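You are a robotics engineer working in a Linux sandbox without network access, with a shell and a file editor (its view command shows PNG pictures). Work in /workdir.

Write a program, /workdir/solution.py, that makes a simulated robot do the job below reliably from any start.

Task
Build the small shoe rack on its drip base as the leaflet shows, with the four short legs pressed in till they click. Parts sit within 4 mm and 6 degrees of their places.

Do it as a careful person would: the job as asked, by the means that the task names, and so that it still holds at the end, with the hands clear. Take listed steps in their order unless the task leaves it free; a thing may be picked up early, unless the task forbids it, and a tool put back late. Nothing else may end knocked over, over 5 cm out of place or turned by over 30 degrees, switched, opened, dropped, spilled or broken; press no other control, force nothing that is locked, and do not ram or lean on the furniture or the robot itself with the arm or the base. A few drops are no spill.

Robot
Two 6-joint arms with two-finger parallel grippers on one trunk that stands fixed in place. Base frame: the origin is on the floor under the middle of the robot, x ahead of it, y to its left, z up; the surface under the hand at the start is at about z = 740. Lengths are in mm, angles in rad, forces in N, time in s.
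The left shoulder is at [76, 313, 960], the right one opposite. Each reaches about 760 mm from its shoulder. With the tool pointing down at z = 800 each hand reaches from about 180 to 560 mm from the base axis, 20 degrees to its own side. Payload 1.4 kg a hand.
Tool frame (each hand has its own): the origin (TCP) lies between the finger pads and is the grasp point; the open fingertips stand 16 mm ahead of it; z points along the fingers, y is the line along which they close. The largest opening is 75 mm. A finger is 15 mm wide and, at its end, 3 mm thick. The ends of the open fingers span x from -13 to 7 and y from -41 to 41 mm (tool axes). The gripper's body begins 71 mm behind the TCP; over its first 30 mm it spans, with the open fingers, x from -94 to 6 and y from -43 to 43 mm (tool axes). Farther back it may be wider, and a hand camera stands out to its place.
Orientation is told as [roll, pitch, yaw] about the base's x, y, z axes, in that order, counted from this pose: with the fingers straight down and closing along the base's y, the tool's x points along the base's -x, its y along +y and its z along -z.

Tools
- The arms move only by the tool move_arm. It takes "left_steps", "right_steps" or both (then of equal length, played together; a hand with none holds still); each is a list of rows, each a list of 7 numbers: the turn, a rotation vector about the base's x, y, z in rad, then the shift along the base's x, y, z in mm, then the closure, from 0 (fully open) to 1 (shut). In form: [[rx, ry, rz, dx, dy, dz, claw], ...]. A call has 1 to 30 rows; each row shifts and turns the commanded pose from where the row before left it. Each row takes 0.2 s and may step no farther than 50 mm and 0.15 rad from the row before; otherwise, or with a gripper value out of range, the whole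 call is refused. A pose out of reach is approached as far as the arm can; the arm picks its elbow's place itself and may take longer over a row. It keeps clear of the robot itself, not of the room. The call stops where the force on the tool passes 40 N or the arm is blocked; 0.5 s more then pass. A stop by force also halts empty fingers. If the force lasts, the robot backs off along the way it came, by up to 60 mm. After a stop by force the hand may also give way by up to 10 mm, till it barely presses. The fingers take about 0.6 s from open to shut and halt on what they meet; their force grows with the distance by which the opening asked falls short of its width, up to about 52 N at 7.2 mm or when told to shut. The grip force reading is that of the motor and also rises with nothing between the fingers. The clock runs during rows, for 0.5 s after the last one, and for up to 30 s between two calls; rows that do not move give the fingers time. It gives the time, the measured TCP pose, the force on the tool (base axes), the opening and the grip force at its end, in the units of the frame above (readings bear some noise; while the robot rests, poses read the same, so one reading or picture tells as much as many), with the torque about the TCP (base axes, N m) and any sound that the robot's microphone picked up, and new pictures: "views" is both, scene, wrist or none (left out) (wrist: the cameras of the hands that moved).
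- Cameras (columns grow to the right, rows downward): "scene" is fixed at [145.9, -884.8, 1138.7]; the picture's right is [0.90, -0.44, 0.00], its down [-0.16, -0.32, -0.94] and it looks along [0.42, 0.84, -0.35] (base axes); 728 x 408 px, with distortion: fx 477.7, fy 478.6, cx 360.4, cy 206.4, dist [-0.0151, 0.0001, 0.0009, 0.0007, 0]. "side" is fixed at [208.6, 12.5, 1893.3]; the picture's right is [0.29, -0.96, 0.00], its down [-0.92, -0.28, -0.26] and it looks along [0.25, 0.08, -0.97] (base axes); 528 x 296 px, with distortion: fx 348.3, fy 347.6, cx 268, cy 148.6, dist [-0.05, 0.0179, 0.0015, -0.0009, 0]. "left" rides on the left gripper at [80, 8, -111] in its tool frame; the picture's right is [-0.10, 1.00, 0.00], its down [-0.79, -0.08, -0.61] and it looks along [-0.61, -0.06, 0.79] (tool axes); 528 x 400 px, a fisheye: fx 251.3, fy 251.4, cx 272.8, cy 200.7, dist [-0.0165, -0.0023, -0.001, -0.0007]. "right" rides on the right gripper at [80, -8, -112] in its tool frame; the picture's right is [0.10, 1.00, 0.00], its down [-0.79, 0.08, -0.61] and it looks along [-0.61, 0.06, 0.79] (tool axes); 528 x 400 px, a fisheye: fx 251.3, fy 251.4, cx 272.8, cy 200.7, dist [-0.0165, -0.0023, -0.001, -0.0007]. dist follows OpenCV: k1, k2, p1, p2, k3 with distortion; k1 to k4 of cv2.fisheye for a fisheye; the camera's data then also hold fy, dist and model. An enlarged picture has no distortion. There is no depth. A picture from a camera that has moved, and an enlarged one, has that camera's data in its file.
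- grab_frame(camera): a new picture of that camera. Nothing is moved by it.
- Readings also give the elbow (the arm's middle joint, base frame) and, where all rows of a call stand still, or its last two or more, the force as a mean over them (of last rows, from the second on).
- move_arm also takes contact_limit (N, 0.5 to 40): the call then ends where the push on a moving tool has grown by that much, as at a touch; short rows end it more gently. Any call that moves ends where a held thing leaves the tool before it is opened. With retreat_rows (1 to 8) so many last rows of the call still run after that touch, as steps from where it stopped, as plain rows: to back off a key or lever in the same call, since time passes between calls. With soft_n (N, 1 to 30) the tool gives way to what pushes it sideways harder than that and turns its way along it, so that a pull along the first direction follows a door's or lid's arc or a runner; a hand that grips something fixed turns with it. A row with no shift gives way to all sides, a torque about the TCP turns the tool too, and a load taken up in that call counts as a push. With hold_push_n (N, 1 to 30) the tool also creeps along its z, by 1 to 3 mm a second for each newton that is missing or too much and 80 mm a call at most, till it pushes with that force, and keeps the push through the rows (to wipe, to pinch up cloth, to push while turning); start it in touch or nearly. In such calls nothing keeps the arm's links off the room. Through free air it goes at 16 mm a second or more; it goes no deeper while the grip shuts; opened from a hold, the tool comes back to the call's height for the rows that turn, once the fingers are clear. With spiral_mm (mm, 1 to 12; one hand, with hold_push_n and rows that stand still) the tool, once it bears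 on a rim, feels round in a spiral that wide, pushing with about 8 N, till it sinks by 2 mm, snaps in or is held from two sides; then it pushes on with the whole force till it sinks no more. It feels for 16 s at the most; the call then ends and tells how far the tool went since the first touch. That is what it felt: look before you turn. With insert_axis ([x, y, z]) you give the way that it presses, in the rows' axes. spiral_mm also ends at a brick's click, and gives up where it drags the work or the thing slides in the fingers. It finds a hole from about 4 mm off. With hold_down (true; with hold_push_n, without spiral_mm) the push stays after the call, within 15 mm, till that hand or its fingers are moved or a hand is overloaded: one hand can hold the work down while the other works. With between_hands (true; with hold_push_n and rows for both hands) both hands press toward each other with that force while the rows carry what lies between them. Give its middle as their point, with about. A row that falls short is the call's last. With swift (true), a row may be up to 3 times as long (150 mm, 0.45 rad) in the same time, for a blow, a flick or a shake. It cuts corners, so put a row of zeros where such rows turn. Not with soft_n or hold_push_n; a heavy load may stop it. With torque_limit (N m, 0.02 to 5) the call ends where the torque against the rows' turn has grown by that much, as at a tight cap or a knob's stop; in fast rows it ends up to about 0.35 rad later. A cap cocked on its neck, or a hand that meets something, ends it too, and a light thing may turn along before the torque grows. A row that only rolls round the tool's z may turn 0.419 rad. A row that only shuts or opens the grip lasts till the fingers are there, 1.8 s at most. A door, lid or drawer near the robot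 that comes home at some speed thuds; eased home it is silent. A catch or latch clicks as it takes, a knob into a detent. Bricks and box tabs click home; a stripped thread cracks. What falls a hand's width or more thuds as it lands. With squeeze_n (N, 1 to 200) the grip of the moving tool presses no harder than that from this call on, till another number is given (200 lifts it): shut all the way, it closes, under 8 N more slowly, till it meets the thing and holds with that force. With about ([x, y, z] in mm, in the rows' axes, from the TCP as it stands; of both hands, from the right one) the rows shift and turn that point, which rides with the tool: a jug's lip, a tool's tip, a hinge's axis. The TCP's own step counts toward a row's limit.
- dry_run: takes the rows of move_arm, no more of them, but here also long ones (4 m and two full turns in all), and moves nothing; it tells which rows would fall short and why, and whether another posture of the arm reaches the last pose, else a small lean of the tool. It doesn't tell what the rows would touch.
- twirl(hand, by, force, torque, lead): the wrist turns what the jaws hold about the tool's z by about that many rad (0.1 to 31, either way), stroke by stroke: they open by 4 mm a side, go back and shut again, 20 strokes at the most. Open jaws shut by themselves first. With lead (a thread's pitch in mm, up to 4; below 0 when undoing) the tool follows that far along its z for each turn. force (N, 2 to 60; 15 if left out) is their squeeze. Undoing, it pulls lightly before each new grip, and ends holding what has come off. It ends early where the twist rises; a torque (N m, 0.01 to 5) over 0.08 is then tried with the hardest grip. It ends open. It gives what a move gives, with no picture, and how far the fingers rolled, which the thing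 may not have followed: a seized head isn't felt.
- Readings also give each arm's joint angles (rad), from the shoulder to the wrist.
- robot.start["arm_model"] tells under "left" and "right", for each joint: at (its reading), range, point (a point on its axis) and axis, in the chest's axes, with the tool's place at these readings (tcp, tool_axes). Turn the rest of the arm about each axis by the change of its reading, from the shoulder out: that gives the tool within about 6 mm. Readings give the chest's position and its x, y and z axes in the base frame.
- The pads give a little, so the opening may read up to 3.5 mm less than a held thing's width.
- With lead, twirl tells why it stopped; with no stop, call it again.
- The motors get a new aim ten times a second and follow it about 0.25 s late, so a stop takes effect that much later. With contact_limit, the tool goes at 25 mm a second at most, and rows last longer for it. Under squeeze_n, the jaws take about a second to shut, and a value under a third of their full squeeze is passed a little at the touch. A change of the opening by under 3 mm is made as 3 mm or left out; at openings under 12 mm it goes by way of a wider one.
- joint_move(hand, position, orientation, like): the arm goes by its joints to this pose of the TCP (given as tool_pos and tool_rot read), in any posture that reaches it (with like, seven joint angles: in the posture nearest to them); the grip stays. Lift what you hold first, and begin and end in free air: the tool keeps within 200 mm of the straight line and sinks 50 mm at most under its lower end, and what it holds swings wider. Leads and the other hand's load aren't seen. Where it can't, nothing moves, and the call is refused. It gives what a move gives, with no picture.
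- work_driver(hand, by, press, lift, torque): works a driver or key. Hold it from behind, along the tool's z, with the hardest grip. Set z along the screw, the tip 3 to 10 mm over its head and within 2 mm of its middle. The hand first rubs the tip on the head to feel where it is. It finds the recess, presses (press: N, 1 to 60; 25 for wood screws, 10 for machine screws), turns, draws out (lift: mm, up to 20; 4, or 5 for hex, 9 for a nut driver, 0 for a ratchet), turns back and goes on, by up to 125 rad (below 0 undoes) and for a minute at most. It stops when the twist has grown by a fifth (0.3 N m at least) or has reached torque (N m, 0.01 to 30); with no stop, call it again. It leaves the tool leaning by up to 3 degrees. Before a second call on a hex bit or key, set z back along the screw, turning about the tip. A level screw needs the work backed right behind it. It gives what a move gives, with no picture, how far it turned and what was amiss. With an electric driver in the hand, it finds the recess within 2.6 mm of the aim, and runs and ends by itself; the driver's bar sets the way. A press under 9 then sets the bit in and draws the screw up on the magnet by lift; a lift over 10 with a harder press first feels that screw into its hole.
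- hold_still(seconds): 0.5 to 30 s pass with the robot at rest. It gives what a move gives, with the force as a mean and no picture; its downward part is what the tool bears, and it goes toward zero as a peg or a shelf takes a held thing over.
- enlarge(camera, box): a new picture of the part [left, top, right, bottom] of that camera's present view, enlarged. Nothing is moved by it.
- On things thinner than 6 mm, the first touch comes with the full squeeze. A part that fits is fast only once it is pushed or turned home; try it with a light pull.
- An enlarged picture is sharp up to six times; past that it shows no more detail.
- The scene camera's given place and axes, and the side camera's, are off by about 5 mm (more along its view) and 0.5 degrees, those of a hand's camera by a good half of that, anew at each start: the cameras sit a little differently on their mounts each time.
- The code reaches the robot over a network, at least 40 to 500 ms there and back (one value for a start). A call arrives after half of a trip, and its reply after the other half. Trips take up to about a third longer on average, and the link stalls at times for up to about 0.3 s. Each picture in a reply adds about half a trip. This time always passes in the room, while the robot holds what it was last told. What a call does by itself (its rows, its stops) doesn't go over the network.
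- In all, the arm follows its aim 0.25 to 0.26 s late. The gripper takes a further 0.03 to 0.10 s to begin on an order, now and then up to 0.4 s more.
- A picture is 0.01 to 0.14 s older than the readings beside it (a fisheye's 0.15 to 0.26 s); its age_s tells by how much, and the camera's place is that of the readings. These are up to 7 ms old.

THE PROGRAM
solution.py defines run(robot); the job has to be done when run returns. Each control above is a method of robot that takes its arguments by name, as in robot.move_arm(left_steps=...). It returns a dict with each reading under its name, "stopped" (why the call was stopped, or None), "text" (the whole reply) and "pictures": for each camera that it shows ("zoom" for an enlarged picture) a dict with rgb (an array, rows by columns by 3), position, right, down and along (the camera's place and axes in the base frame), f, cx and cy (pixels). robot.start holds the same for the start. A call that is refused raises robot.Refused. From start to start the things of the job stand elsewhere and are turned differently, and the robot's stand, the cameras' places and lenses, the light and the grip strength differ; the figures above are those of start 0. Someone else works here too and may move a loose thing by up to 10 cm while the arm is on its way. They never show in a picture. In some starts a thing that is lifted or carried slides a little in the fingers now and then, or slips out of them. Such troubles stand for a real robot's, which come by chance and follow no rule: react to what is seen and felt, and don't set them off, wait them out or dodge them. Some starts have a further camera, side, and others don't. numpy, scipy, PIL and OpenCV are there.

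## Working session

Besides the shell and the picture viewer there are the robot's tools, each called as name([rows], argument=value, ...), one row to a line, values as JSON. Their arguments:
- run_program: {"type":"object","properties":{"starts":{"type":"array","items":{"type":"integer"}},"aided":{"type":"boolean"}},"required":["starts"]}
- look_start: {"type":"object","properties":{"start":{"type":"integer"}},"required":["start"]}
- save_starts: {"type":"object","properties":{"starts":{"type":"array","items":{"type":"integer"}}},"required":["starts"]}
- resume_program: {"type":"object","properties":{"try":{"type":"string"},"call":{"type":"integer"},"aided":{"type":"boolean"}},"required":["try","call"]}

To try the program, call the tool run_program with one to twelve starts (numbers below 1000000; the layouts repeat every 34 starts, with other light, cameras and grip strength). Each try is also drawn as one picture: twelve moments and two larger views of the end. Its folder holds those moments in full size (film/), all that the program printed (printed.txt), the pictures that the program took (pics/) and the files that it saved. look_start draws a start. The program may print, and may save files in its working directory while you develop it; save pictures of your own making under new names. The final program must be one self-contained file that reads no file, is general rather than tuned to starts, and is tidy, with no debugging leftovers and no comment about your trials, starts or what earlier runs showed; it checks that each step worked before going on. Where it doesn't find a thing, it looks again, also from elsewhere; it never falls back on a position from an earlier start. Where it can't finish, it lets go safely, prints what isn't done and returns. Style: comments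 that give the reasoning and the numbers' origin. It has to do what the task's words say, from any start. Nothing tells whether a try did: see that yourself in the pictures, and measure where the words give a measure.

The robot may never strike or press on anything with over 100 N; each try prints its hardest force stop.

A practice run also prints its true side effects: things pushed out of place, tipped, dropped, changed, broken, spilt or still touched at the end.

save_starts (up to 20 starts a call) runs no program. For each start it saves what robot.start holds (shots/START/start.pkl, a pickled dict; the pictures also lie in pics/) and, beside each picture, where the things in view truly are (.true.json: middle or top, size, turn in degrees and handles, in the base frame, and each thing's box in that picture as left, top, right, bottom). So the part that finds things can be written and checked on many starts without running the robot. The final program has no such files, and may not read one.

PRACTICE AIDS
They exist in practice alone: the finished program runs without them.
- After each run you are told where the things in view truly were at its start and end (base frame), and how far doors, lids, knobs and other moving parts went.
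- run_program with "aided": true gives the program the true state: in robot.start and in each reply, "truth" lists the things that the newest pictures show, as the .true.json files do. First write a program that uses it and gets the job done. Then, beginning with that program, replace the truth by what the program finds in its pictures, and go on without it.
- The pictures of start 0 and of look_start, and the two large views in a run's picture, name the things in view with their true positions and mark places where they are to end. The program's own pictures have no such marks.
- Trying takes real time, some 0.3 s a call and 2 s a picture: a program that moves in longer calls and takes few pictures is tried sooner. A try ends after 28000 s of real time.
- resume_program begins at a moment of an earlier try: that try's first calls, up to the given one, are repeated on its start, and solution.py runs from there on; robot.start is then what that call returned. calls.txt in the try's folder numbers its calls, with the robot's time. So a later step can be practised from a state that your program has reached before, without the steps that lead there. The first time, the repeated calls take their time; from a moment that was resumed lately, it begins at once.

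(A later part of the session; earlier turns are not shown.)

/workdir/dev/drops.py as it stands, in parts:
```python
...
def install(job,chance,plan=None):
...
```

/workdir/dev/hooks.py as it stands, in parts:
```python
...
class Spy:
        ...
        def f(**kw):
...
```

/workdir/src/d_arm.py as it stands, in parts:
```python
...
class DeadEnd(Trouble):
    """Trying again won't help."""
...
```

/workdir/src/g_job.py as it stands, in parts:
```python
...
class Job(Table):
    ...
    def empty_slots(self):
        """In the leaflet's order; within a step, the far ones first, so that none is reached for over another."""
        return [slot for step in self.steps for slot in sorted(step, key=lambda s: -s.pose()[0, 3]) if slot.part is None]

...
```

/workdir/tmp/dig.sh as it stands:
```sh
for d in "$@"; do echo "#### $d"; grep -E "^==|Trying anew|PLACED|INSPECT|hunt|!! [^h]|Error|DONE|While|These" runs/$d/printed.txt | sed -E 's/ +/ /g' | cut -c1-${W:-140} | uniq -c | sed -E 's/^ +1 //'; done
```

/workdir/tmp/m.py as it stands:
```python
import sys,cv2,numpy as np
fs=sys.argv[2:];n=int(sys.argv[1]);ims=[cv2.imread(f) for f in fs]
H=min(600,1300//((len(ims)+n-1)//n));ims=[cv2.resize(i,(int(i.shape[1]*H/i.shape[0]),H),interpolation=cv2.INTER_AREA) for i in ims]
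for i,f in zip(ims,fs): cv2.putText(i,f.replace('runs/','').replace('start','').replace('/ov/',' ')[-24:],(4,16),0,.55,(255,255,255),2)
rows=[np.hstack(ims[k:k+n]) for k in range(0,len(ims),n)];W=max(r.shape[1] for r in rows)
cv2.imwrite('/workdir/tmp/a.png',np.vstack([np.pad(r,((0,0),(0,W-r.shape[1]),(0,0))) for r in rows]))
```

```bash
cd /workdir; for d in 043_start45 044_start37; do grep -E "^==|Trying|FACE|look|PLACED|hunt|!!|\* " runs/$d/printed.txt | cut -c1-200 | head -40; done; python3 tmp/m.py 3 $(ls runs/044_start37/ov/*.jpg | head -9)
```

```text
== bar cost 0.9 left [ 0.  0. 27.] z[ 0.    0.5  -0.87] 
      FACE None [54. 68. 49. 50.]
Trying anew: the bar is the other way round.
== bar cost 1.8 right [ 0.  0. 27.] z[ 0.    0.64 -0.77] 
      FACE None [40. 17. 33. 33.]
  [168] look20 x2 r[0.6 0.2 0.8 0.2 -0.2 0.1] bar:0.58[-0.4 0.1 0.0 0.0 0.0 0.0] base:0.81[-1.0 0.6 0.0 0.0 0.0 0.1] 0.9s
      FACE grip [94. 54. 35. 14.]
  [182] look21 x4 r[-0.4 1.0 0.7 0.0 0.3 0.1] l[0.5 0.2 3.5 -0.1 -0.1 0.0] leg:0.84[0.5 -0.6 -0.0 0.1 0.2 -0.3] leg:0.92[1.2 -0.5 -0.1 -0.4 -0.2 -0.3] base:0.69[0.9 0.1 0.0 0.0 0.0 -0.3] held 0.61[-0.
    * bar [ 2.5 -0.8 29.5] [ 2.7 -0.8 28.9] -> [ 2.  -1.8 30.7] [ 2.5 -1.8 30. ]
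    * in [-0.2 -0.5 -0.9] [-0.5 -0.5 -0.8]
      FACE base [117.  71.  82.  80.]
  [196] look22 x3 r[-0.2 -0.7 -0.9 -0.2 0.1 -0.1] l[-0.5 -0.2 -3.5 0.1 0.1 -0.0] leg:-1.00[-0.2 -0.9 0.0 -0.1 -0.2 -0.2] leg:0.80[0.2 -0.9 0.1 0.4 0.1 -0.2] bar:0.73[-0.4 -0.0 0.4 -0.0 0.2 0.2] base:0
    * PLACED bar 0.73 [ 0.2 -1.1  0.4] [-1.  -1.1  0.3]
== bar cost 52.6 right [  0. -48.  20.] z[-0.    0.77  0.64] HANDOVER [500.   0. 900.] z[ 0.68  0.68 -0.26] [ 0.  0. 27.] z[ 0.    0.5  -0.87]
      FACE base [37. 16.  9.  6.]
  [307] look38 x2 r[2.0 -1.5 -0.4 0.1 0.4 0.1] base:0.77[-0.1 -0.1 0.0 0.0 0.0 0.0] bar:0.34[-0.2 -0.3 0.8 -2.4 1.6 -1.3] 2.2s
  [316] look39 x1 l[0.4 -1.0 1.1 0.0 -0.1 0.0] hand:-1.00[0.7 -1.9 -3.9 0.6 0.0 0.3] base:0.85[0.6 0.1 0.0 0.0 0.0 -0.1] held 0.12[0.4 0.0 0.4 -0.0 -0.1 0.0] 0.5s
Trying anew: the bar isn't where it was.
== bar cost 33.9 right [  0. -48.  20.] z[-0.    0.77  0.64] HANDOVER [500.   0. 900.] z[ 0.25  0.93 -0.26] [ 0.  0. 27.] z[ 0.    0.5  -0.87]
  [321] look40 x1 l[0.2 0.8 0.9 0.2 0.2 -0.0] hand:-1.00[-0.3 -3.1 -0.2 0.6 0.5 0.3] base:0.84[0.1 -0.2 0.0 0.0 0.0 -0.0] held 0.41[0.4 0.0 0.4 -0.0 -0.1 0.0] 0.5s
== restage bar cost 3.4 left [ 0.  0. 27.] z[ 0.    0.5  -0.87] -> [405.  75.] 180
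      FACE grip [31. 11.  4.  5.]
  [331] look41 x1 l[-0.9 -0.1 0.2 -0.1 -0.1 -0.1] base:0.87[0.3 -0.2 0.0 0.0 0.0 -0.0] held 0.55[-16.2 -0.0 -17.7 -0.0 7.9 -0.0] 1.2s
Trying anew: the left arm fell short.
== restage bar cost 5.5 left [ 0.  0. 27.] z[ 0.    0.64 -0.77] -> [405.  75.] 180
      FACE grip [33. 14.  7.  6.]
  [337] look42 x1 l[0.5 0.6 0.2 -0.1 -0.1 0.2] base:0.78[0.0 -0.1 0.0 0.0 0.0 -0.0] held 0.53[-14.4 -0.0 -10.3 0.0 -0.0 -0.1] 1.2s
Trying anew: the left arm fell short.
== restage bar cost 8.5 left [ 0.  0. 27.] z[ 0.    0.64 -0.77] -> [405.  75.] 180
      FACE grip [31. 13.  9.  8.]
  [343] look43 x1 l[-0.4 -0.1 -0.3 0.1 0.1 -0.1] base:0.79[0.1 -0.2 0.0 0.0 0.0 0.0] held 0.52[-14.4 -0.0 -10.1 0.0 -0.0 -0.1] 1.1s
      FACE None [27. 15. 30. 30.]
Trying anew: the bar is the other way round.
== bar cost 3.6 right [ 0.  0. 27.] z[ 0.   -0.64 -0.77] 
      FACE None [43. 18. 24. 25.]
  [357] look44 x2 r[-0.3 0.6 -0.0 0.0 0.0 0.0] bar:0.63[-0.5 -0.2 0.0 0.0 0.0 -0.0] base:0.87[-0.1 -0.0 0.0 0.0 0.0 0.1] 1.1s
      FACE grip [209. 152.   8.  39.]
  [371] look45 x3 r[0.7 0.9 -0.3 0.1 -0.1 -0.1] l[0.6 -1.2 -0.6 0.1 0.2 -0.5] leg:0.70[-0.4 0.6 0.1 0.2 0.1 -0.0] leg:0.77[-0.3 0.6 0.0 0.3 0.1 -0.0] base:0.55[-0.4 0.6 0.0 0.0 0.0 -0.0] held 0.72[0.9
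    * bar [-0.5  2.7 28.7] [-0.1  2.7 30.8] -> [ 0.4  0.8 26.2] [ 0.8  0.8 26.4]
    * in [-0.4 -0.3  0.3] [-0.7 -0.3  0.5]
      FACE base [111.  74.  69.  70.]
  [382] look46 x3 r[-0.2 0.1 -0.9 -0.0 0.1 -0.1] l[-0.6 1.2 0.6 -0.1 -0.2 0.5] leg:-1.00[-0.1 -0.1 -0.1 -0.2 -0.1 0.0] leg:0.93[-0.1 -0.1 -0.0 -0.3 0.1 0.0] bar:0.73[-0.1 -0.5 0.5 -0.2 0.0 0.3] base:0
    * PLACED bar 0.73 [ 0.5 -0.8  0.7] [-0.4 -0.8  0.3]
```

View /workdir/tmp/a.png

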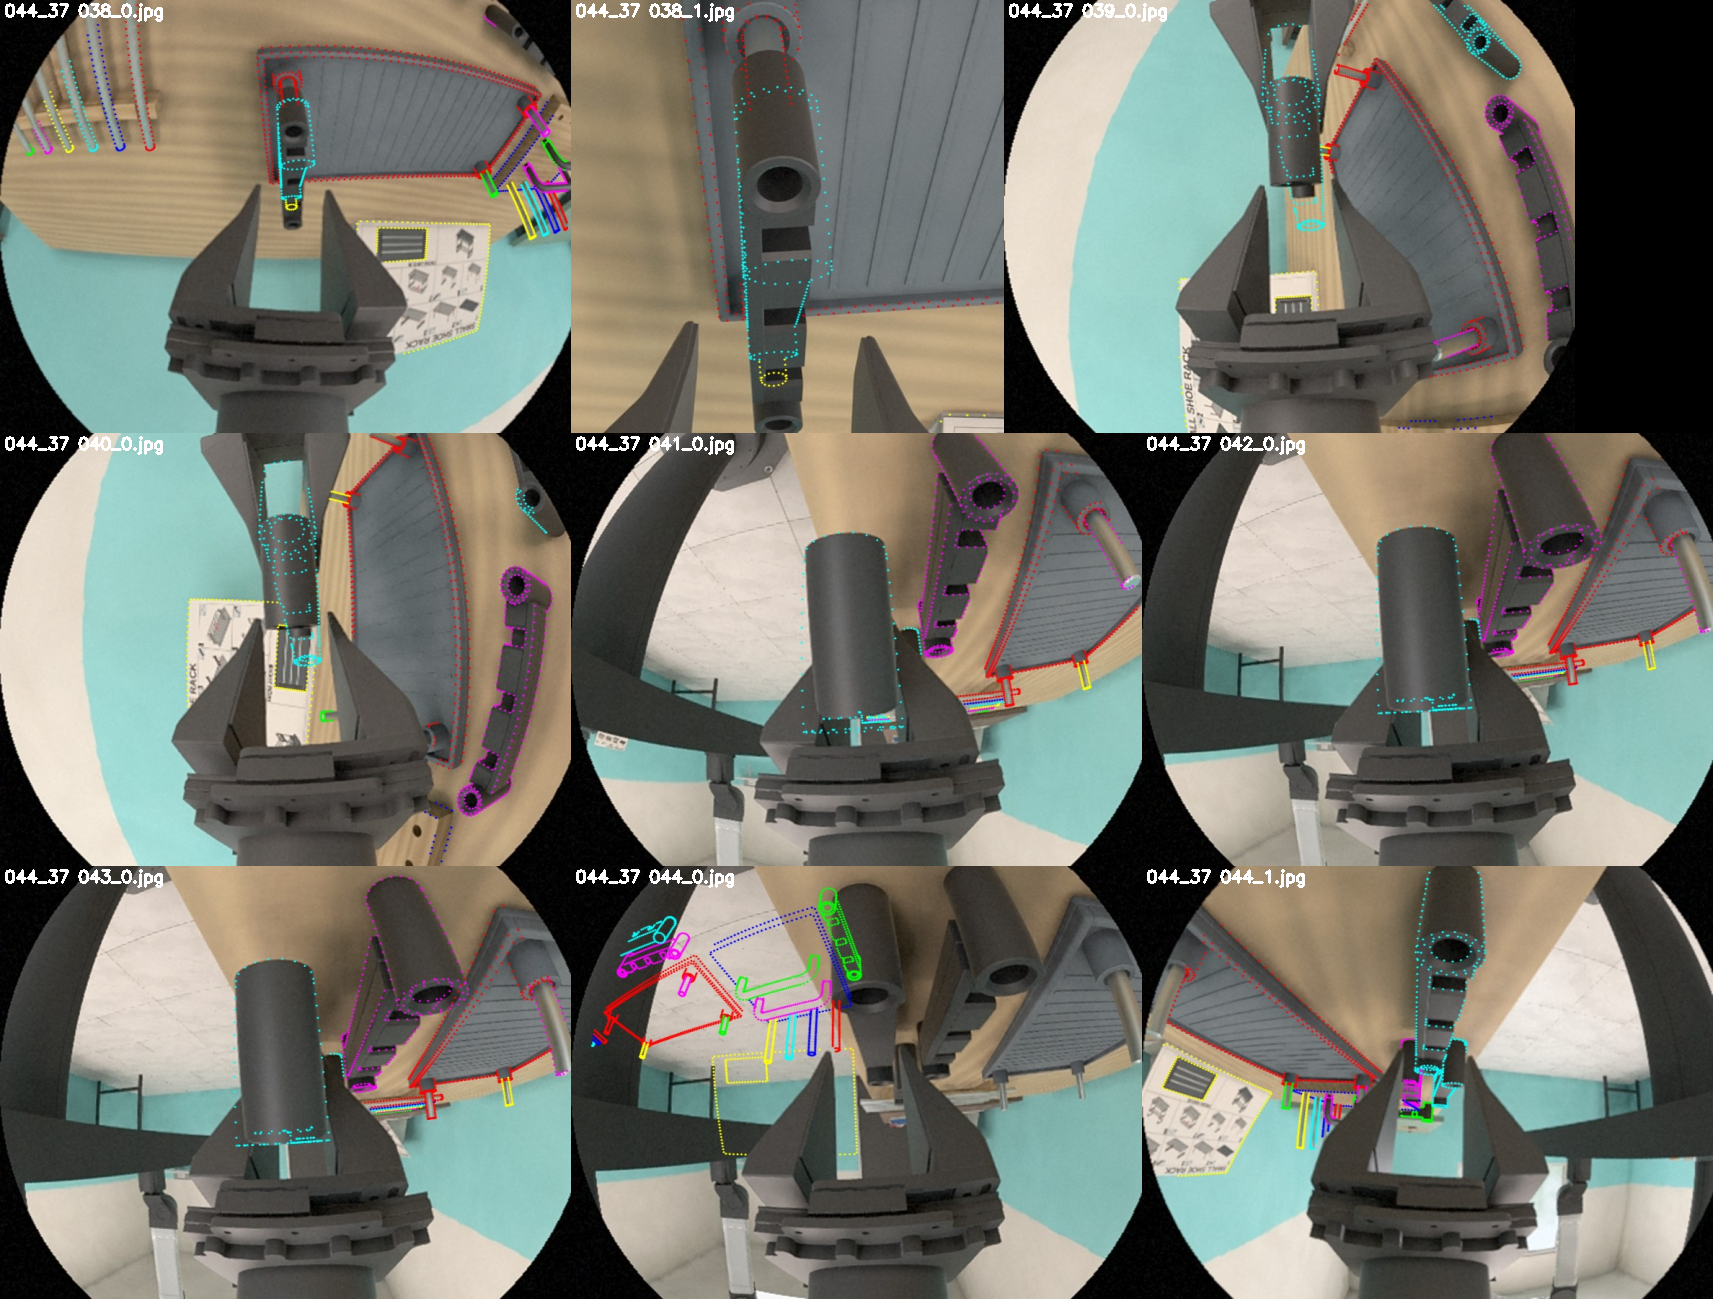

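```bash
cd /workdir; cat dev/drops.py; cat > dev/inject.py <<'E'
import drops
def limit(job,n):
    left=len(job.empty_slots());f=Job.next_step
    def g(self):
        if len(self.empty_slots())<=left-n: raise DeadEnd('LIMIT')
        return f(self)
    Job.next_step=g
drops.install(job,dict(leg=.1,bar=.15,rod=.15,post=.15,handle=.3))
E
df -h /workdir | tail -1
```

```text
"""Practice only: lets parts fall on purpose, to exercise the recovery."""
from hooks import *
def install(job,chance,plan=None):
    rng=np.random.default_rng(start_number());D=dict(at=None,n=0,last=None)
    pick=Job.pick
    def mypick(self,arm,part,k):
        new=arm.held is not part;pick(self,arm,part,k)
        if new:
            D['n']+=1
            if part is not D['last'] and (D['n'] in plan if plan else rng.random()<chance.get(part.kind,0)): D.update(at=S['t']+rng.uniform(2,5.5),arm=arm,last=part)
    Job.pick=mypick
    spy=job.robot;raw=Spy.__getattr__(spy,'move_arm')
    def move_arm(**kw):
        (key,rows),=kw.items()
        if D['at'] is not None and D['arm'].held is None: D['at']=None
        if D['at'] is None or not key.startswith(D['arm'].side) or S['t']+0.2*len(rows)<D['at']: return raw(**kw)
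        k=int(np.clip((D['at']-S['t'])/0.2,1,min(len(rows),24)));D['at']=None;w=WIDTH[D['arm'].held.kind]+8
        r=raw(**{key:rows[:k]+[[0]*6+[1-w/75.5]]*3+[[0]*6+[1]]*3})
        print(f"   [{S['calls']}] !! INJECTED DROP of {D['arm'].held.kind} at",r[D['arm'].side+'_tool_pos'],r[D['arm'].side+'_grip_width'],flush=True)
        return {**r,'stopped':'injected'}
    spy.move_arm=move_arm
/dev/vda        252G   14G   68G  17% /
```

run_program(starts=[20,22,24,27,29,30,33], aided=true)

```text
start 20: the program ran to its end; ended at 623 s after 255 calls; force stops 0; side effects: none; picture: runs/045_start20/film.png
truly, at the start (base frame, mm): drip base middle [595.0, -110.0, 754.0], turned -85.0 degrees; long post middle [622.0, 382.0, 811.0], turned -64.0 degrees; long post middle [643.0, 340.0, 811.0], turned -64.0 degrees; long post middle [664.0, 299.0, 811.0], turned -64.0 degrees; long post middle [684.0, 257.0, 811.0], turned -64.0 degrees; side bar middle [368.0, 11.0, 762.0], turned 2.0 degrees; side bar middle [388.0, -219.0, 762.0], turned 178.0 degrees; shelf rod middle [556.0, -363.0, 763.0], turned -14.0 degrees; shelf rod middle [546.0, -400.0, 763.0], turned -14.0 degrees; shelf rod middle [537.0, -437.0, 763.0], turned -14.0 degrees; side bar middle [426.0, 45.0, 762.0], turned 168.0 degrees; side bar middle [437.0, -185.0, 762.0], turned 6.0 degrees; shelf rod middle [528.0, -474.0, 763.0], turned -14.0 degrees; shelf rod middle [519.0, -510.0, 763.0], turned -14.0 degrees; shelf rod middle [510.0, -547.0, 763.0], turned -14.0 degrees; hoop handle middle [541.0, 264.0, 784.0], turned 26.0 degrees
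truly, at the end (base frame, mm): drip base middle [596.0, -110.0, 754.0], turned -85.0 degrees; long post middle [622.0, 382.0, 811.0], turned -64.0 degrees; long post middle [642.0, 340.0, 811.0], turned -64.0 degrees; long post middle [663.0, 298.0, 811.0], turned -64.0 degrees; long post middle [683.0, 256.0, 811.0], turned -64.0 degrees; side bar middle [368.0, 11.0, 762.0], turned 2.0 degrees; side bar middle [388.0, -219.0, 762.0], turned 178.0 degrees; shelf rod middle [556.0, -363.0, 763.0], turned -14.0 degrees; shelf rod middle [546.0, -400.0, 763.0], turned -14.0 degrees; shelf rod middle [537.0, -437.0, 763.0], turned -14.0 degrees; side bar middle [609.0, -264.0, 810.0], turned 95.0 degrees; side bar middle [472.0, 1.0, 767.0], turned -122.0 degrees; shelf rod middle [528.0, -474.0, 763.0], turned -14.0 degrees; shelf rod middle [519.0, -510.0, 763.0], turned -14.0 degrees; shelf rod middle [510.0, -547.0, 763.0], turned -14.0 degrees; hoop handle middle [540.0, 264.0, 784.0], turned 26.0 degrees
                                                                                                                                                                                                                                                                                                                                                                                                                                                                                                                                                                                                                                                                                                                                                                                                                                                                                                                                                                                                                                                                                                                                                                                                                                                                                                                                                                                                                            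                                                                                                                                                                                                                                                                                                                                                                                                                                                                                                                                                                                                                                                                                                                                                                                                                                                                                                                                                                                                                                                                                                                        DeadEnd('no hand can bring a bar to its place')

start 22: the program ran to its end; ended at 866 s after 339 calls; force stops 0; side effects: none; picture: runs/045_start22/film.png
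truly, at the start (base frame, mm): drip base middle [585.0, -55.0, 754.0], turned -105.0 degrees; long post middle [658.0, 411.0, 811.0], turned -74.0 degrees; long post middle [671.0, 366.0, 811.0], turned -74.0 degrees; long post middle [684.0, 321.0, 811.0], turned -74.0 degrees; long post middle [697.0, 277.0, 811.0], turned -74.0 degrees; side bar middle [356.0, 255.0, 762.0], turned -166.0 degrees; side bar middle [338.0, -129.0, 762.0], turned -11.0 degrees; shelf rod middle [520.0, -339.0, 763.0], turned 13.0 degrees; shelf rod middle [529.0, -376.0, 763.0], turned 13.0 degrees; shelf rod middle [537.0, -413.0, 763.0], turned 13.0 degrees; side bar middle [356.0, 52.0, 762.0], turned -178.0 degrees; side bar middle [407.0, -94.0, 762.0], turned -4.0 degrees; shelf rod middle [546.0, -450.0, 763.0], turned 13.0 degrees; shelf rod middle [555.0, -487.0, 763.0], turned 13.0 degrees; shelf rod middle [563.0, -524.0, 763.0], turned 13.0 degrees; hoop handle middle [558.0, 309.0, 784.0], turned 16.0 degrees
truly, at the end (base frame, mm): drip base middle [585.0, -55.0, 754.0], turned -105.0 degrees; long post middle [658.0, 411.0, 811.0], turned -74.0 degrees; long post middle [671.0, 366.0, 811.0], turned -74.0 degrees; long post middle [684.0, 321.0, 811.0], turned -74.0 degrees; long post middle [697.0, 277.0, 811.0], turned -74.0 degrees; side bar middle [544.0, -205.0, 810.0], turned 75.0 degrees; side bar middle [338.0, -129.0, 762.0], turned -11.0 degrees; shelf rod middle [623.0, -67.0, 817.0], turned 75.0 degrees; shelf rod middle [635.0, -105.0, 797.0], turned 66.0 degrees; shelf rod middle [537.0, -412.0, 763.0], turned 13.0 degrees; side bar middle [626.0, 94.0, 810.0], turned -105.0 degrees; side bar middle [407.0, -94.0, 762.0], turned -4.0 degrees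; shelf rod middle [546.0, -449.0, 763.0], turned 13.0 degrees; shelf rod middle [554.0, -486.0, 763.0], turned 13.0 degrees; shelf rod middle [563.0, -523.0, 763.0], turned 13.0 degrees; hoop handle middle [557.0, 309.0, 784.0], turned 16.0 degrees
                                                                                                                                                                                                                                                                                                                                                                                                                                                                                                                                                                                                                                                                                                                                                                                                                                                                                                                                                                                                                                                                                                                                                                                                                                                                                                                                                                                                                                                                                                                                                                                                                                                                                                                                                                                                                                                                                                                                                                                                                                                                                                                                                                                                                                      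                                                                                                                                                                                                                                                                                                                            DeadEnd("the rod can't be found")

start 24: the program ran to its end; ended at 1724 s after 644 calls; force stops 0; side effects: tr bar00 on the floor; picture: runs/045_start24/film.png
truly, at the start (base frame, mm): drip base middle [510.0, -61.0, 754.0], turned -88.0 degrees; long post middle [588.0, 334.0, 811.0], turned -91.0 degrees; long post middle [587.0, 288.0, 811.0], turned -91.0 degrees; long post middle [586.0, 241.0, 811.0], turned -91.0 degrees; long post middle [585.0, 194.0, 811.0], turned -91.0 degrees; side bar middle [308.0, 231.0, 762.0], turned 16.0 degrees; side bar middle [276.0, -220.0, 762.0], turned -169.0 degrees; shelf rod middle [456.0, -378.0, 763.0], turned 8.0 degrees; shelf rod middle [461.0, -415.0, 763.0], turned 8.0 degrees; shelf rod middle [466.0, -453.0, 763.0], turned 8.0 degrees; side bar middle [319.0, 19.0, 762.0], turned -41.0 degrees; side bar middle [354.0, -185.0, 762.0], turned -18.0 degrees; shelf rod middle [472.0, -491.0, 763.0], turned 8.0 degrees; shelf rod middle [477.0, -528.0, 763.0], turned 8.0 degrees; shelf rod middle [482.0, -566.0, 763.0], turned 8.0 degrees; hoop handle middle [461.0, 267.0, 784.0], turned -1.0 degrees
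truly, at the end (base frame, mm): drip base middle [510.0, -61.0, 754.0], turned -88.0 degrees; long post middle [436.0, 91.0, 877.0], turned 37.0 degrees; long post middle [576.0, 97.0, 877.0], turned -103.0 degrees; long post middle [446.0, -218.0, 877.0], turned -147.0 degrees; long post middle [586.0, -213.0, 877.0], turned -88.0 degrees; side bar middle [-407.0, 451.0, 11.0], turned 113.0 degrees; side bar middle [515.0, -216.0, 810.0], turned 92.0 degrees; shelf rod middle [551.0, -59.0, 817.0], turned 92.0 degrees; shelf rod middle [511.0, -60.0, 817.0], turned 92.0 degrees; shelf rod middle [466.0, -452.0, 763.0], turned 8.0 degrees; side bar middle [319.0, 19.0, 762.0], turned -41.0 degrees; side bar middle [505.0, 94.0, 810.0], turned -88.0 degrees; shelf rod middle [472.0, -490.0, 763.0], turned 8.0 degrees; shelf rod middle [470.0, -62.0, 817.0], turned 92.0 degrees; shelf rod middle [482.0, -565.0, 763.0], turned 8.0 degrees; hoop handle middle [461.0, 266.0, 784.0], turned -1.0 degrees
                                                                                                                                                                                                                                                                                                                                                                                                                                                                                                                                                                                                                                                                                                                                                                                                                                                                                                                                                                                                                                                                                                                                                                                                                                                                                                                                                                                                                                       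                                                                                                                                                                                                                                                                                                                                                                                                                                                                                                                                                                                                                                                                                                                                                                                                                                                                                                                                                                                                                                                                                                                           DeadEnd("the bar can't be found")

start 27: the program ran to its end; ended at 1890 s after 823 calls; force stops 0; side effects: none; picture: runs/045_start27/film.png
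truly, at the start (base frame, mm): drip base middle [531.0, -33.0, 754.0], turned -89.0 degrees; long post middle [462.0, 407.0, 811.0], turned -77.0 degrees; long post middle [472.0, 362.0, 811.0], turned -77.0 degrees; long post middle [483.0, 316.0, 811.0], turned -77.0 degrees; long post middle [493.0, 271.0, 811.0], turned -77.0 degrees; side bar middle [291.0, -2.0, 762.0], turned 7.0 degrees; side bar middle [255.0, -334.0, 762.0], turned -3.0 degrees; shelf rod middle [464.0, -339.0, 763.0], turned 13.0 degrees; shelf rod middle [473.0, -376.0, 763.0], turned 13.0 degrees; shelf rod middle [482.0, -413.0, 763.0], turned 13.0 degrees; side bar middle [366.0, 62.0, 762.0], turned -166.0 degrees; side bar middle [347.0, -193.0, 762.0], turned -15.0 degrees; shelf rod middle [490.0, -450.0, 763.0], turned 13.0 degrees; shelf rod middle [499.0, -487.0, 763.0], turned 13.0 degrees; shelf rod middle [508.0, -524.0, 763.0], turned 13.0 degrees; hoop handle middle [356.0, 312.0, 784.0], turned 13.0 degrees
truly, at the end (base frame, mm): drip base middle [532.0, -33.0, 754.0], turned -89.0 degrees; long post middle [466.0, -190.0, 877.0], turned -148.0 degrees; long post middle [458.0, 119.0, 877.0], turned -119.0 degrees; long post middle [598.0, 123.0, 877.0], turned -88.0 degrees; long post middle [606.0, -186.0, 877.0], turned -118.0 degrees; side bar middle [536.0, -187.0, 944.0], turned 92.0 degrees; side bar middle [528.0, 121.0, 810.0], turned -89.0 degrees; shelf rod middle [572.0, -33.0, 817.0], turned 91.0 degrees; shelf rod middle [531.0, -34.0, 817.0], turned 91.0 degrees; shelf rod middle [532.0, -34.0, 951.0], turned 91.0 degrees; side bar middle [536.0, -188.0, 810.0], turned 92.0 degrees; side bar middle [528.0, 120.0, 944.0], turned -88.0 degrees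; shelf rod middle [491.0, -35.0, 951.0], turned 91.0 degrees; shelf rod middle [492.0, -35.0, 817.0], turned 92.0 degrees; shelf rod middle [571.0, -33.0, 951.0], turned 91.0 degrees; hoop handle middle [536.0, -187.0, 984.0], turned -89.0 degrees
                                                                                                                                                                                                                                                                                                                                                                                                                                                                                                                                                                                                                                                                                                                                                                                                                                                                                                                                                                                                                                                                                                                                                                                                                                                                                                                                                                                                                                                                                                                                                                                                                                                                                                                                                                                                                                                                                                                                                                                                                                                                                                                                                                                                                                       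                                                                                                                                                                                                                                                                                                                                                        DONE

start 29: the program ran to its end; ended at 480 s after 162 calls; force stops 0; side effects: none; picture: runs/045_start29/film.png
truly, at the start (base frame, mm): drip base middle [437.0, 9.0, 754.0], turned -90.0 degrees; long post middle [500.0, 473.0, 811.0], turned -73.0 degrees; long post middle [513.0, 428.0, 811.0], turned -73.0 degrees; long post middle [526.0, 383.0, 811.0], turned -73.0 degrees; long post middle [540.0, 338.0, 811.0], turned -73.0 degrees; side bar middle [248.0, 242.0, 762.0], turned 6.0 degrees; side bar middle [238.0, -99.0, 762.0], turned 176.0 degrees; shelf rod middle [456.0, -209.0, 763.0], turned -1.0 degrees; shelf rod middle [455.0, -247.0, 763.0], turned -1.0 degrees; shelf rod middle [455.0, -285.0, 763.0], turned -1.0 degrees; side bar middle [305.0, 108.0, 762.0], turned -177.0 degrees; side bar middle [296.0, -100.0, 762.0], turned 10.0 degrees; shelf rod middle [454.0, -323.0, 763.0], turned -1.0 degrees; shelf rod middle [454.0, -361.0, 763.0], turned -1.0 degrees; shelf rod middle [453.0, -399.0, 763.0], turned -1.0 degrees; hoop handle middle [400.0, 370.0, 784.0], turned 17.0 degrees
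truly, at the end (base frame, mm): drip base middle [438.0, 9.0, 754.0], turned -90.0 degrees; long post middle [500.0, 473.0, 811.0], turned -74.0 degrees; long post middle [513.0, 428.0, 811.0], turned -74.0 degrees; long post middle [526.0, 383.0, 811.0], turned -74.0 degrees; long post middle [540.0, 338.0, 811.0], turned -74.0 degrees; side bar middle [248.0, 242.0, 762.0], turned 6.0 degrees; side bar middle [238.0, -99.0, 762.0], turned 176.0 degrees; shelf rod middle [456.0, -209.0, 763.0], turned -1.0 degrees; shelf rod middle [455.0, -247.0, 763.0], turned -1.0 degrees; shelf rod middle [455.0, -285.0, 763.0], turned -1.0 degrees; side bar middle [305.0, 108.0, 762.0], turned -177.0 degrees; side bar middle [296.0, -100.0, 762.0], turned 10.0 degrees; shelf rod middle [454.0, -323.0, 763.0], turned -1.0 degrees; shelf rod middle [454.0, -361.0, 763.0], turned -1.0 degrees; shelf rod middle [453.0, -399.0, 763.0], turned -1.0 degrees; hoop handle middle [400.0, 370.0, 784.0], turned 16.0 degrees
                                                                                                                                                                                                                                                                                                                                                                                                                                                                                                                                                                                                                                                                                                                                                                                                                                                                                                                                                                                                                                                                                                                                                                                                                                                                                                                                                                                                                                   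                                                                                                                                                                                                                                                                                                                                                                                                                                                                                                                                                                                                                                                                                                                                                                                                                                                                                                                                                                                                                                                                                                                               DeadEnd("the leg can't be found")

start 30: the program ran to its end; ended at 487 s after 174 calls; force stops 0; side effects: none; picture: runs/045_start30/film.png
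truly, at the start (base frame, mm): drip base middle [622.0, 137.0, 754.0], turned 90.0 degrees; long post middle [567.0, 530.0, 811.0], turned -95.0 degrees; long post middle [563.0, 483.0, 811.0], turned -95.0 degrees; long post middle [559.0, 437.0, 811.0], turned -95.0 degrees; long post middle [556.0, 390.0, 811.0], turned -95.0 degrees; side bar middle [336.0, 211.0, 762.0], turned -178.0 degrees; side bar middle [344.0, 8.0, 762.0], turned 180.0 degrees; shelf rod middle [555.0, -164.0, 763.0], turned -2.0 degrees; shelf rod middle [554.0, -202.0, 763.0], turned -2.0 degrees; shelf rod middle [552.0, -240.0, 763.0], turned -2.0 degrees; side bar middle [425.0, 169.0, 762.0], turned 156.0 degrees; side bar middle [436.0, -21.0, 762.0], turned -8.0 degrees; shelf rod middle [551.0, -278.0, 763.0], turned -2.0 degrees; shelf rod middle [550.0, -316.0, 763.0], turned -2.0 degrees; shelf rod middle [549.0, -354.0, 763.0], turned -2.0 degrees; hoop handle middle [437.0, 470.0, 784.0], turned -5.0 degrees
truly, at the end (base frame, mm): drip base middle [623.0, 136.0, 754.0], turned 90.0 degrees; long post middle [567.0, 530.0, 811.0], turned -95.0 degrees; long post middle [563.0, 483.0, 811.0], turned -95.0 degrees; long post middle [559.0, 437.0, 811.0], turned -95.0 degrees; long post middle [555.0, 390.0, 811.0], turned -95.0 degrees; side bar middle [336.0, 211.0, 762.0], turned -178.0 degrees; side bar middle [344.0, 8.0, 762.0], turned 180.0 degrees; shelf rod middle [555.0, -164.0, 763.0], turned -2.0 degrees; shelf rod middle [554.0, -202.0, 763.0], turned -2.0 degrees; shelf rod middle [552.0, -240.0, 763.0], turned -2.0 degrees; side bar middle [425.0, 169.0, 762.0], turned 156.0 degrees; side bar middle [436.0, -21.0, 762.0], turned -8.0 degrees; shelf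 rod middle [551.0, -278.0, 763.0], turned -2.0 degrees; shelf rod middle [550.0, -316.0, 763.0], turned -2.0 degrees; shelf rod middle [549.0, -354.0, 763.0], turned -2.0 degrees; hoop handle middle [437.0, 470.0, 784.0], turned -5.0 degrees
                                                                                                                                                                                                                                                                                                                                                                                                                                                                                                                                                                                                                                                                                                                                                                                                                                                                                                                                                                                                                                                                                                                                                                                                                                                                                                                                                                                                                                                                                                                                                                                                                                                                                                                                                                                                                                                                                                                                                                                                                                                                                                                                                                                                                                             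                                                                                                                                                                                                                                                                                                                     DeadEnd("the leg can't be found")

start 33: the program ran to its end; ended at 1889 s after 773 calls; force stops 0; side effects: none; picture: runs/045_start33/film.png
truly, at the start (base frame, mm): drip base middle [485.0, 34.0, 754.0], turned -85.0 degrees; long post middle [523.0, 414.0, 811.0], turned -106.0 degrees; long post middle [510.0, 369.0, 811.0], turned -106.0 degrees; long post middle [497.0, 324.0, 811.0], turned -106.0 degrees; long post middle [484.0, 279.0, 811.0], turned -106.0 degrees; side bar middle [280.0, 144.0, 762.0], turned 13.0 degrees; side bar middle [295.0, -115.0, 762.0], turned 171.0 degrees; shelf rod middle [506.0, -254.0, 763.0], turned 0.0 degrees; shelf rod middle [506.0, -292.0, 763.0], turned 0.0 degrees; shelf rod middle [506.0, -330.0, 763.0], turned 0.0 degrees; side bar middle [338.0, 96.0, 762.0], turned 179.0 degrees; side bar middle [348.0, -105.0, 762.0], turned 0.0 degrees; shelf rod middle [506.0, -368.0, 763.0], turned 0.0 degrees; shelf rod middle [505.0, -406.0, 763.0], turned 0.0 degrees; shelf rod middle [505.0, -444.0, 763.0], turned 0.0 degrees; hoop handle middle [384.0, 382.0, 784.0], turned -16.0 degrees
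truly, at the end (base frame, mm): drip base middle [486.0, 33.0, 754.0], turned -85.0 degrees; long post middle [542.0, 193.0, 877.0], turned -130.0 degrees; long post middle [430.0, -129.0, 877.0], turned 98.0 degrees; long post middle [569.0, -117.0, 877.0], turned -143.0 degrees; long post middle [402.0, 181.0, 877.0], turned -129.0 degrees; side bar middle [472.0, 187.0, 944.0], turned -85.0 degrees; side bar middle [472.0, 188.0, 810.0], turned -85.0 degrees; shelf rod middle [485.0, 33.0, 817.0], turned 95.0 degrees; shelf rod middle [525.0, 38.0, 817.0], turned 95.0 degrees; shelf rod middle [486.0, 33.0, 951.0], turned 95.0 degrees; side bar middle [499.0, -121.0, 810.0], turned 95.0 degrees; side bar middle [500.0, -126.0, 944.0], turned 95.0 degrees; shelf rod middle [515.0, -24.0, 868.0], turned 91.0 degrees; shelf rod middle [446.0, 31.0, 817.0], turned 95.0 degrees; shelf rod middle [525.0, 36.0, 951.0], turned 95.0 degrees; hoop handle middle [384.0, 382.0, 784.0], turned -16.0 degrees
                                                                                                                                                                                                                                                                                                                                                                                                                                                                                                                                                                                                                                                                                                                                                                                                                                                                                                                                                                                                                                                                                                                                                                                                                                                                                                                                                                                                                                       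                                                                                                                                                                                                                                                                                                                                                                                                                                                                                                                                                                                                                                                                                                                                                                                                                                                                                                                                                                                                                                                                                                                           DeadEnd("the rod can't be found")
```

```bash
cd /workdir; for s in 20 22 24 27 29 30 33; do echo "### $s"; grep -E "INJECTED|Trying anew|hunt .*agreed 2|poke|restage|!! [^hI]" runs/045_start$s/printed.txt | sed -E 's/ +/ /g' | cut -c1-130 | uniq -c | sed -E 's/^ +1 //' | head -20; done
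```

```text
### 20
 [178] !! INJECTED DROP of bar at [484.1, -141.5, 837.5] 0.0
Trying anew: the bar slipped out of the fingers.
 hunt bar at [463.8 -138.3 760.5] z[0.8 -0.5 0.1] y[0.5 0.9 0.1] hit 385/739 agreed 2 lead 32 cpu 131
Trying anew: no free way for the left arm.
     18 Trying anew: no hand can bring a bar to its place.
### 22
 [100] !! INJECTED DROP of leg at [557.1, 104.4, 830.3] 0.0
Trying anew: the leg slipped out of the fingers.
 hunt leg at [563.6 126.9 748.6] z[0.0 -0.0 1.0] y[1.0 -0.2 -0.0] hit 119/136 agreed 2 lead 64 cpu 54
 [264] !! INJECTED DROP of rod at [608.5, -98.5, 865.0] 0.0
Trying anew: the rod slipped out of the fingers.
### 24
 [243] !! INJECTED DROP of rod at [506.9, -65.4, 862.7] 0.0
Trying anew: the rod slipped out of the fingers.
 hunt rod at [534.5 -88.8 797.7] z[0.0 -0.2 -1.0] y[-0.0 1.0 -0.2] hit 188/329 agreed 2 lead 63 cpu 139
 [464] !! INJECTED DROP of post at [442.8, 97.9, 929.7] 10.5
Trying anew: the left arm was stopped: injected.
Trying anew: the post doesn't sit in its place.
Trying anew: the post isn't where it was.
 hunt post at [361.5 125.8 746.4] z[1.0 0.2 -0.0] y[-0.1 0.5 -0.9] hit 212/308 agreed 2 lead 95 cpu 188
== restage bar cost 1.6 left [ 0. 0. 27.] z[ 0. -0.34 -0.94] -> [313. 200.] 150
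 [580] !! INJECTED DROP of bar at [384.4, 199.3, 1167.3] 0.0
Trying anew: the bar slipped out of the fingers.
### 27
      2 Trying anew: the bar is the other way round.
== restage bar cost 4.3 right [ 0. 0. 27.] z[ 0. -0.34 -0.94] -> [355. -25.] -150
 [224] !! INJECTED DROP of bar at [526.9, 139.2, 861.8] 0.0
Trying anew: the bar slipped out of the fingers.
 hunt bar at [534.9 151.9 750.6] z[-0.1 1.0 0.0] y[1.0 0.1 -0.0] hit 445/783 agreed 2 lead 93 cpu 100
Trying anew: the bar stands elsewhere than it seemed.
== restage bar cost 1.5 left [ 0. 0. 27.] z[ 0. -0.5 -0.87] -> [373. 150.] 120
Trying anew: the bar isn't where it was.
== restage bar cost 3.1 right [ 0. 0. 27.] z[ 0. 0.5 -0.87] -> [373. 150.] -60
 [694] !! INJECTED DROP of handle at [401.2, 182.6, 957.4] 0.0
Trying anew: the handle slipped out of the fingers.
 hunt handle at [364.9 184.5 759.7] z[1.0 -0.1 0.0] y[0.1 1.0 0.2] hit 374/465 agreed 2 lead 197 cpu 207
### 29
 [41] !! INJECTED DROP of leg at [509.7, 166.4, 820.2] 10.4
Trying anew: the left arm was stopped: injected.
 [56] !! stopped in row 6 (left hand): the held thing left the tool; the commanded pose is now the measured one
Trying anew: the leg slipped out of the fingers.
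 hunt leg at [393.4 163.9 765.6] z[-0.1 -0.9 0.5] y[0.5 0.4 0.7] hit 76/153 agreed 2 lead 15 cpu 82
Trying anew: the fingers missed the leg.
Trying anew: the leg isn't where it was.
### 30
Trying anew: the base isn't where it was.
 [103] !! INJECTED DROP of leg at [566.8, 29.4, 845.8] 0.0
Trying anew: the leg slipped out of the fingers.
### 33
 [371] !! INJECTED DROP of post at [576.0, 200.4, 1019.8] 0.0
Trying anew: the post slipped out of the fingers.
 hunt post at [603.1 298.3 744.9] z[-0.9 -0.5 0.0] y[-0.1 0.2 -1.0] hit 237/299 agreed 2 lead 123 cpu 107
== restage bar cost 1.5 left [ 0. 0. 27.] z[ 0. -0.64 -0.77] -> [ 363. -150.] 45
 [450] !! INJECTED DROP of bar at [359.4, -146.9, 795.1] 0.0
Trying anew: the bar slipped out of the fingers.
 hunt bar at [358.6 -141.6 739.5] z[0.0 -0.0 1.0] y[-0.8 0.6 0.0] hit 466/689 agreed 2 lead 69 cpu 149
      2 Trying anew: the bar is the other way round.
Trying anew: the right arm fell short.
== restage bar cost 1.7 right [ 0. 0. 27.] z[ 0. 0.64 -0.77] -> [ 363. -150.] -135
 [575] !! INJECTED DROP of bar at [422.9, -166.1, 998.0] 0.0
Trying anew: the bar slipped out of the fingers.
 hunt bar at [429.7 -195.5 765.7] z[-0.9 -0.4 0.1] y[0.4 -0.9 0.2] hit 491/843 agreed 2 lead 53 cpu 223
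 [694] !! INJECTED DROP of rod at [491.4, 4.2, 1009.5] 0.0
Trying anew: the rod slipped out of the fingers.
```

```bash
cd /workdir; for s in 20 22 29 30 33; do ls runs/045_start$s/film | tail -1; done; python3 tmp/m.py 3 runs/045_start20/hunt/$(ls runs/045_start20/hunt | tail -1) ; python3 - <<'E'
import cv2,glob,numpy as np
ims=[]
for s in (20,22,29,30,33):
    im=cv2.imread(f'/workdir/runs/045_start{s}/film.png');h,w=im.shape[:2];print(im.shape)
    ims.append(im[int(h*0.58):])
cv2.imwrite('/workdir/tmp/a.png',np.vstack(ims))
E
```

```text
11_623s.png
11_866s.png
11_480s.png
11_487s.png
11_1889s.png
(1000, 1280, 3)
(1000, 1280, 3)
(1000, 1280, 3)
(1000, 1280, 3)
(1000, 1280, 3)
```

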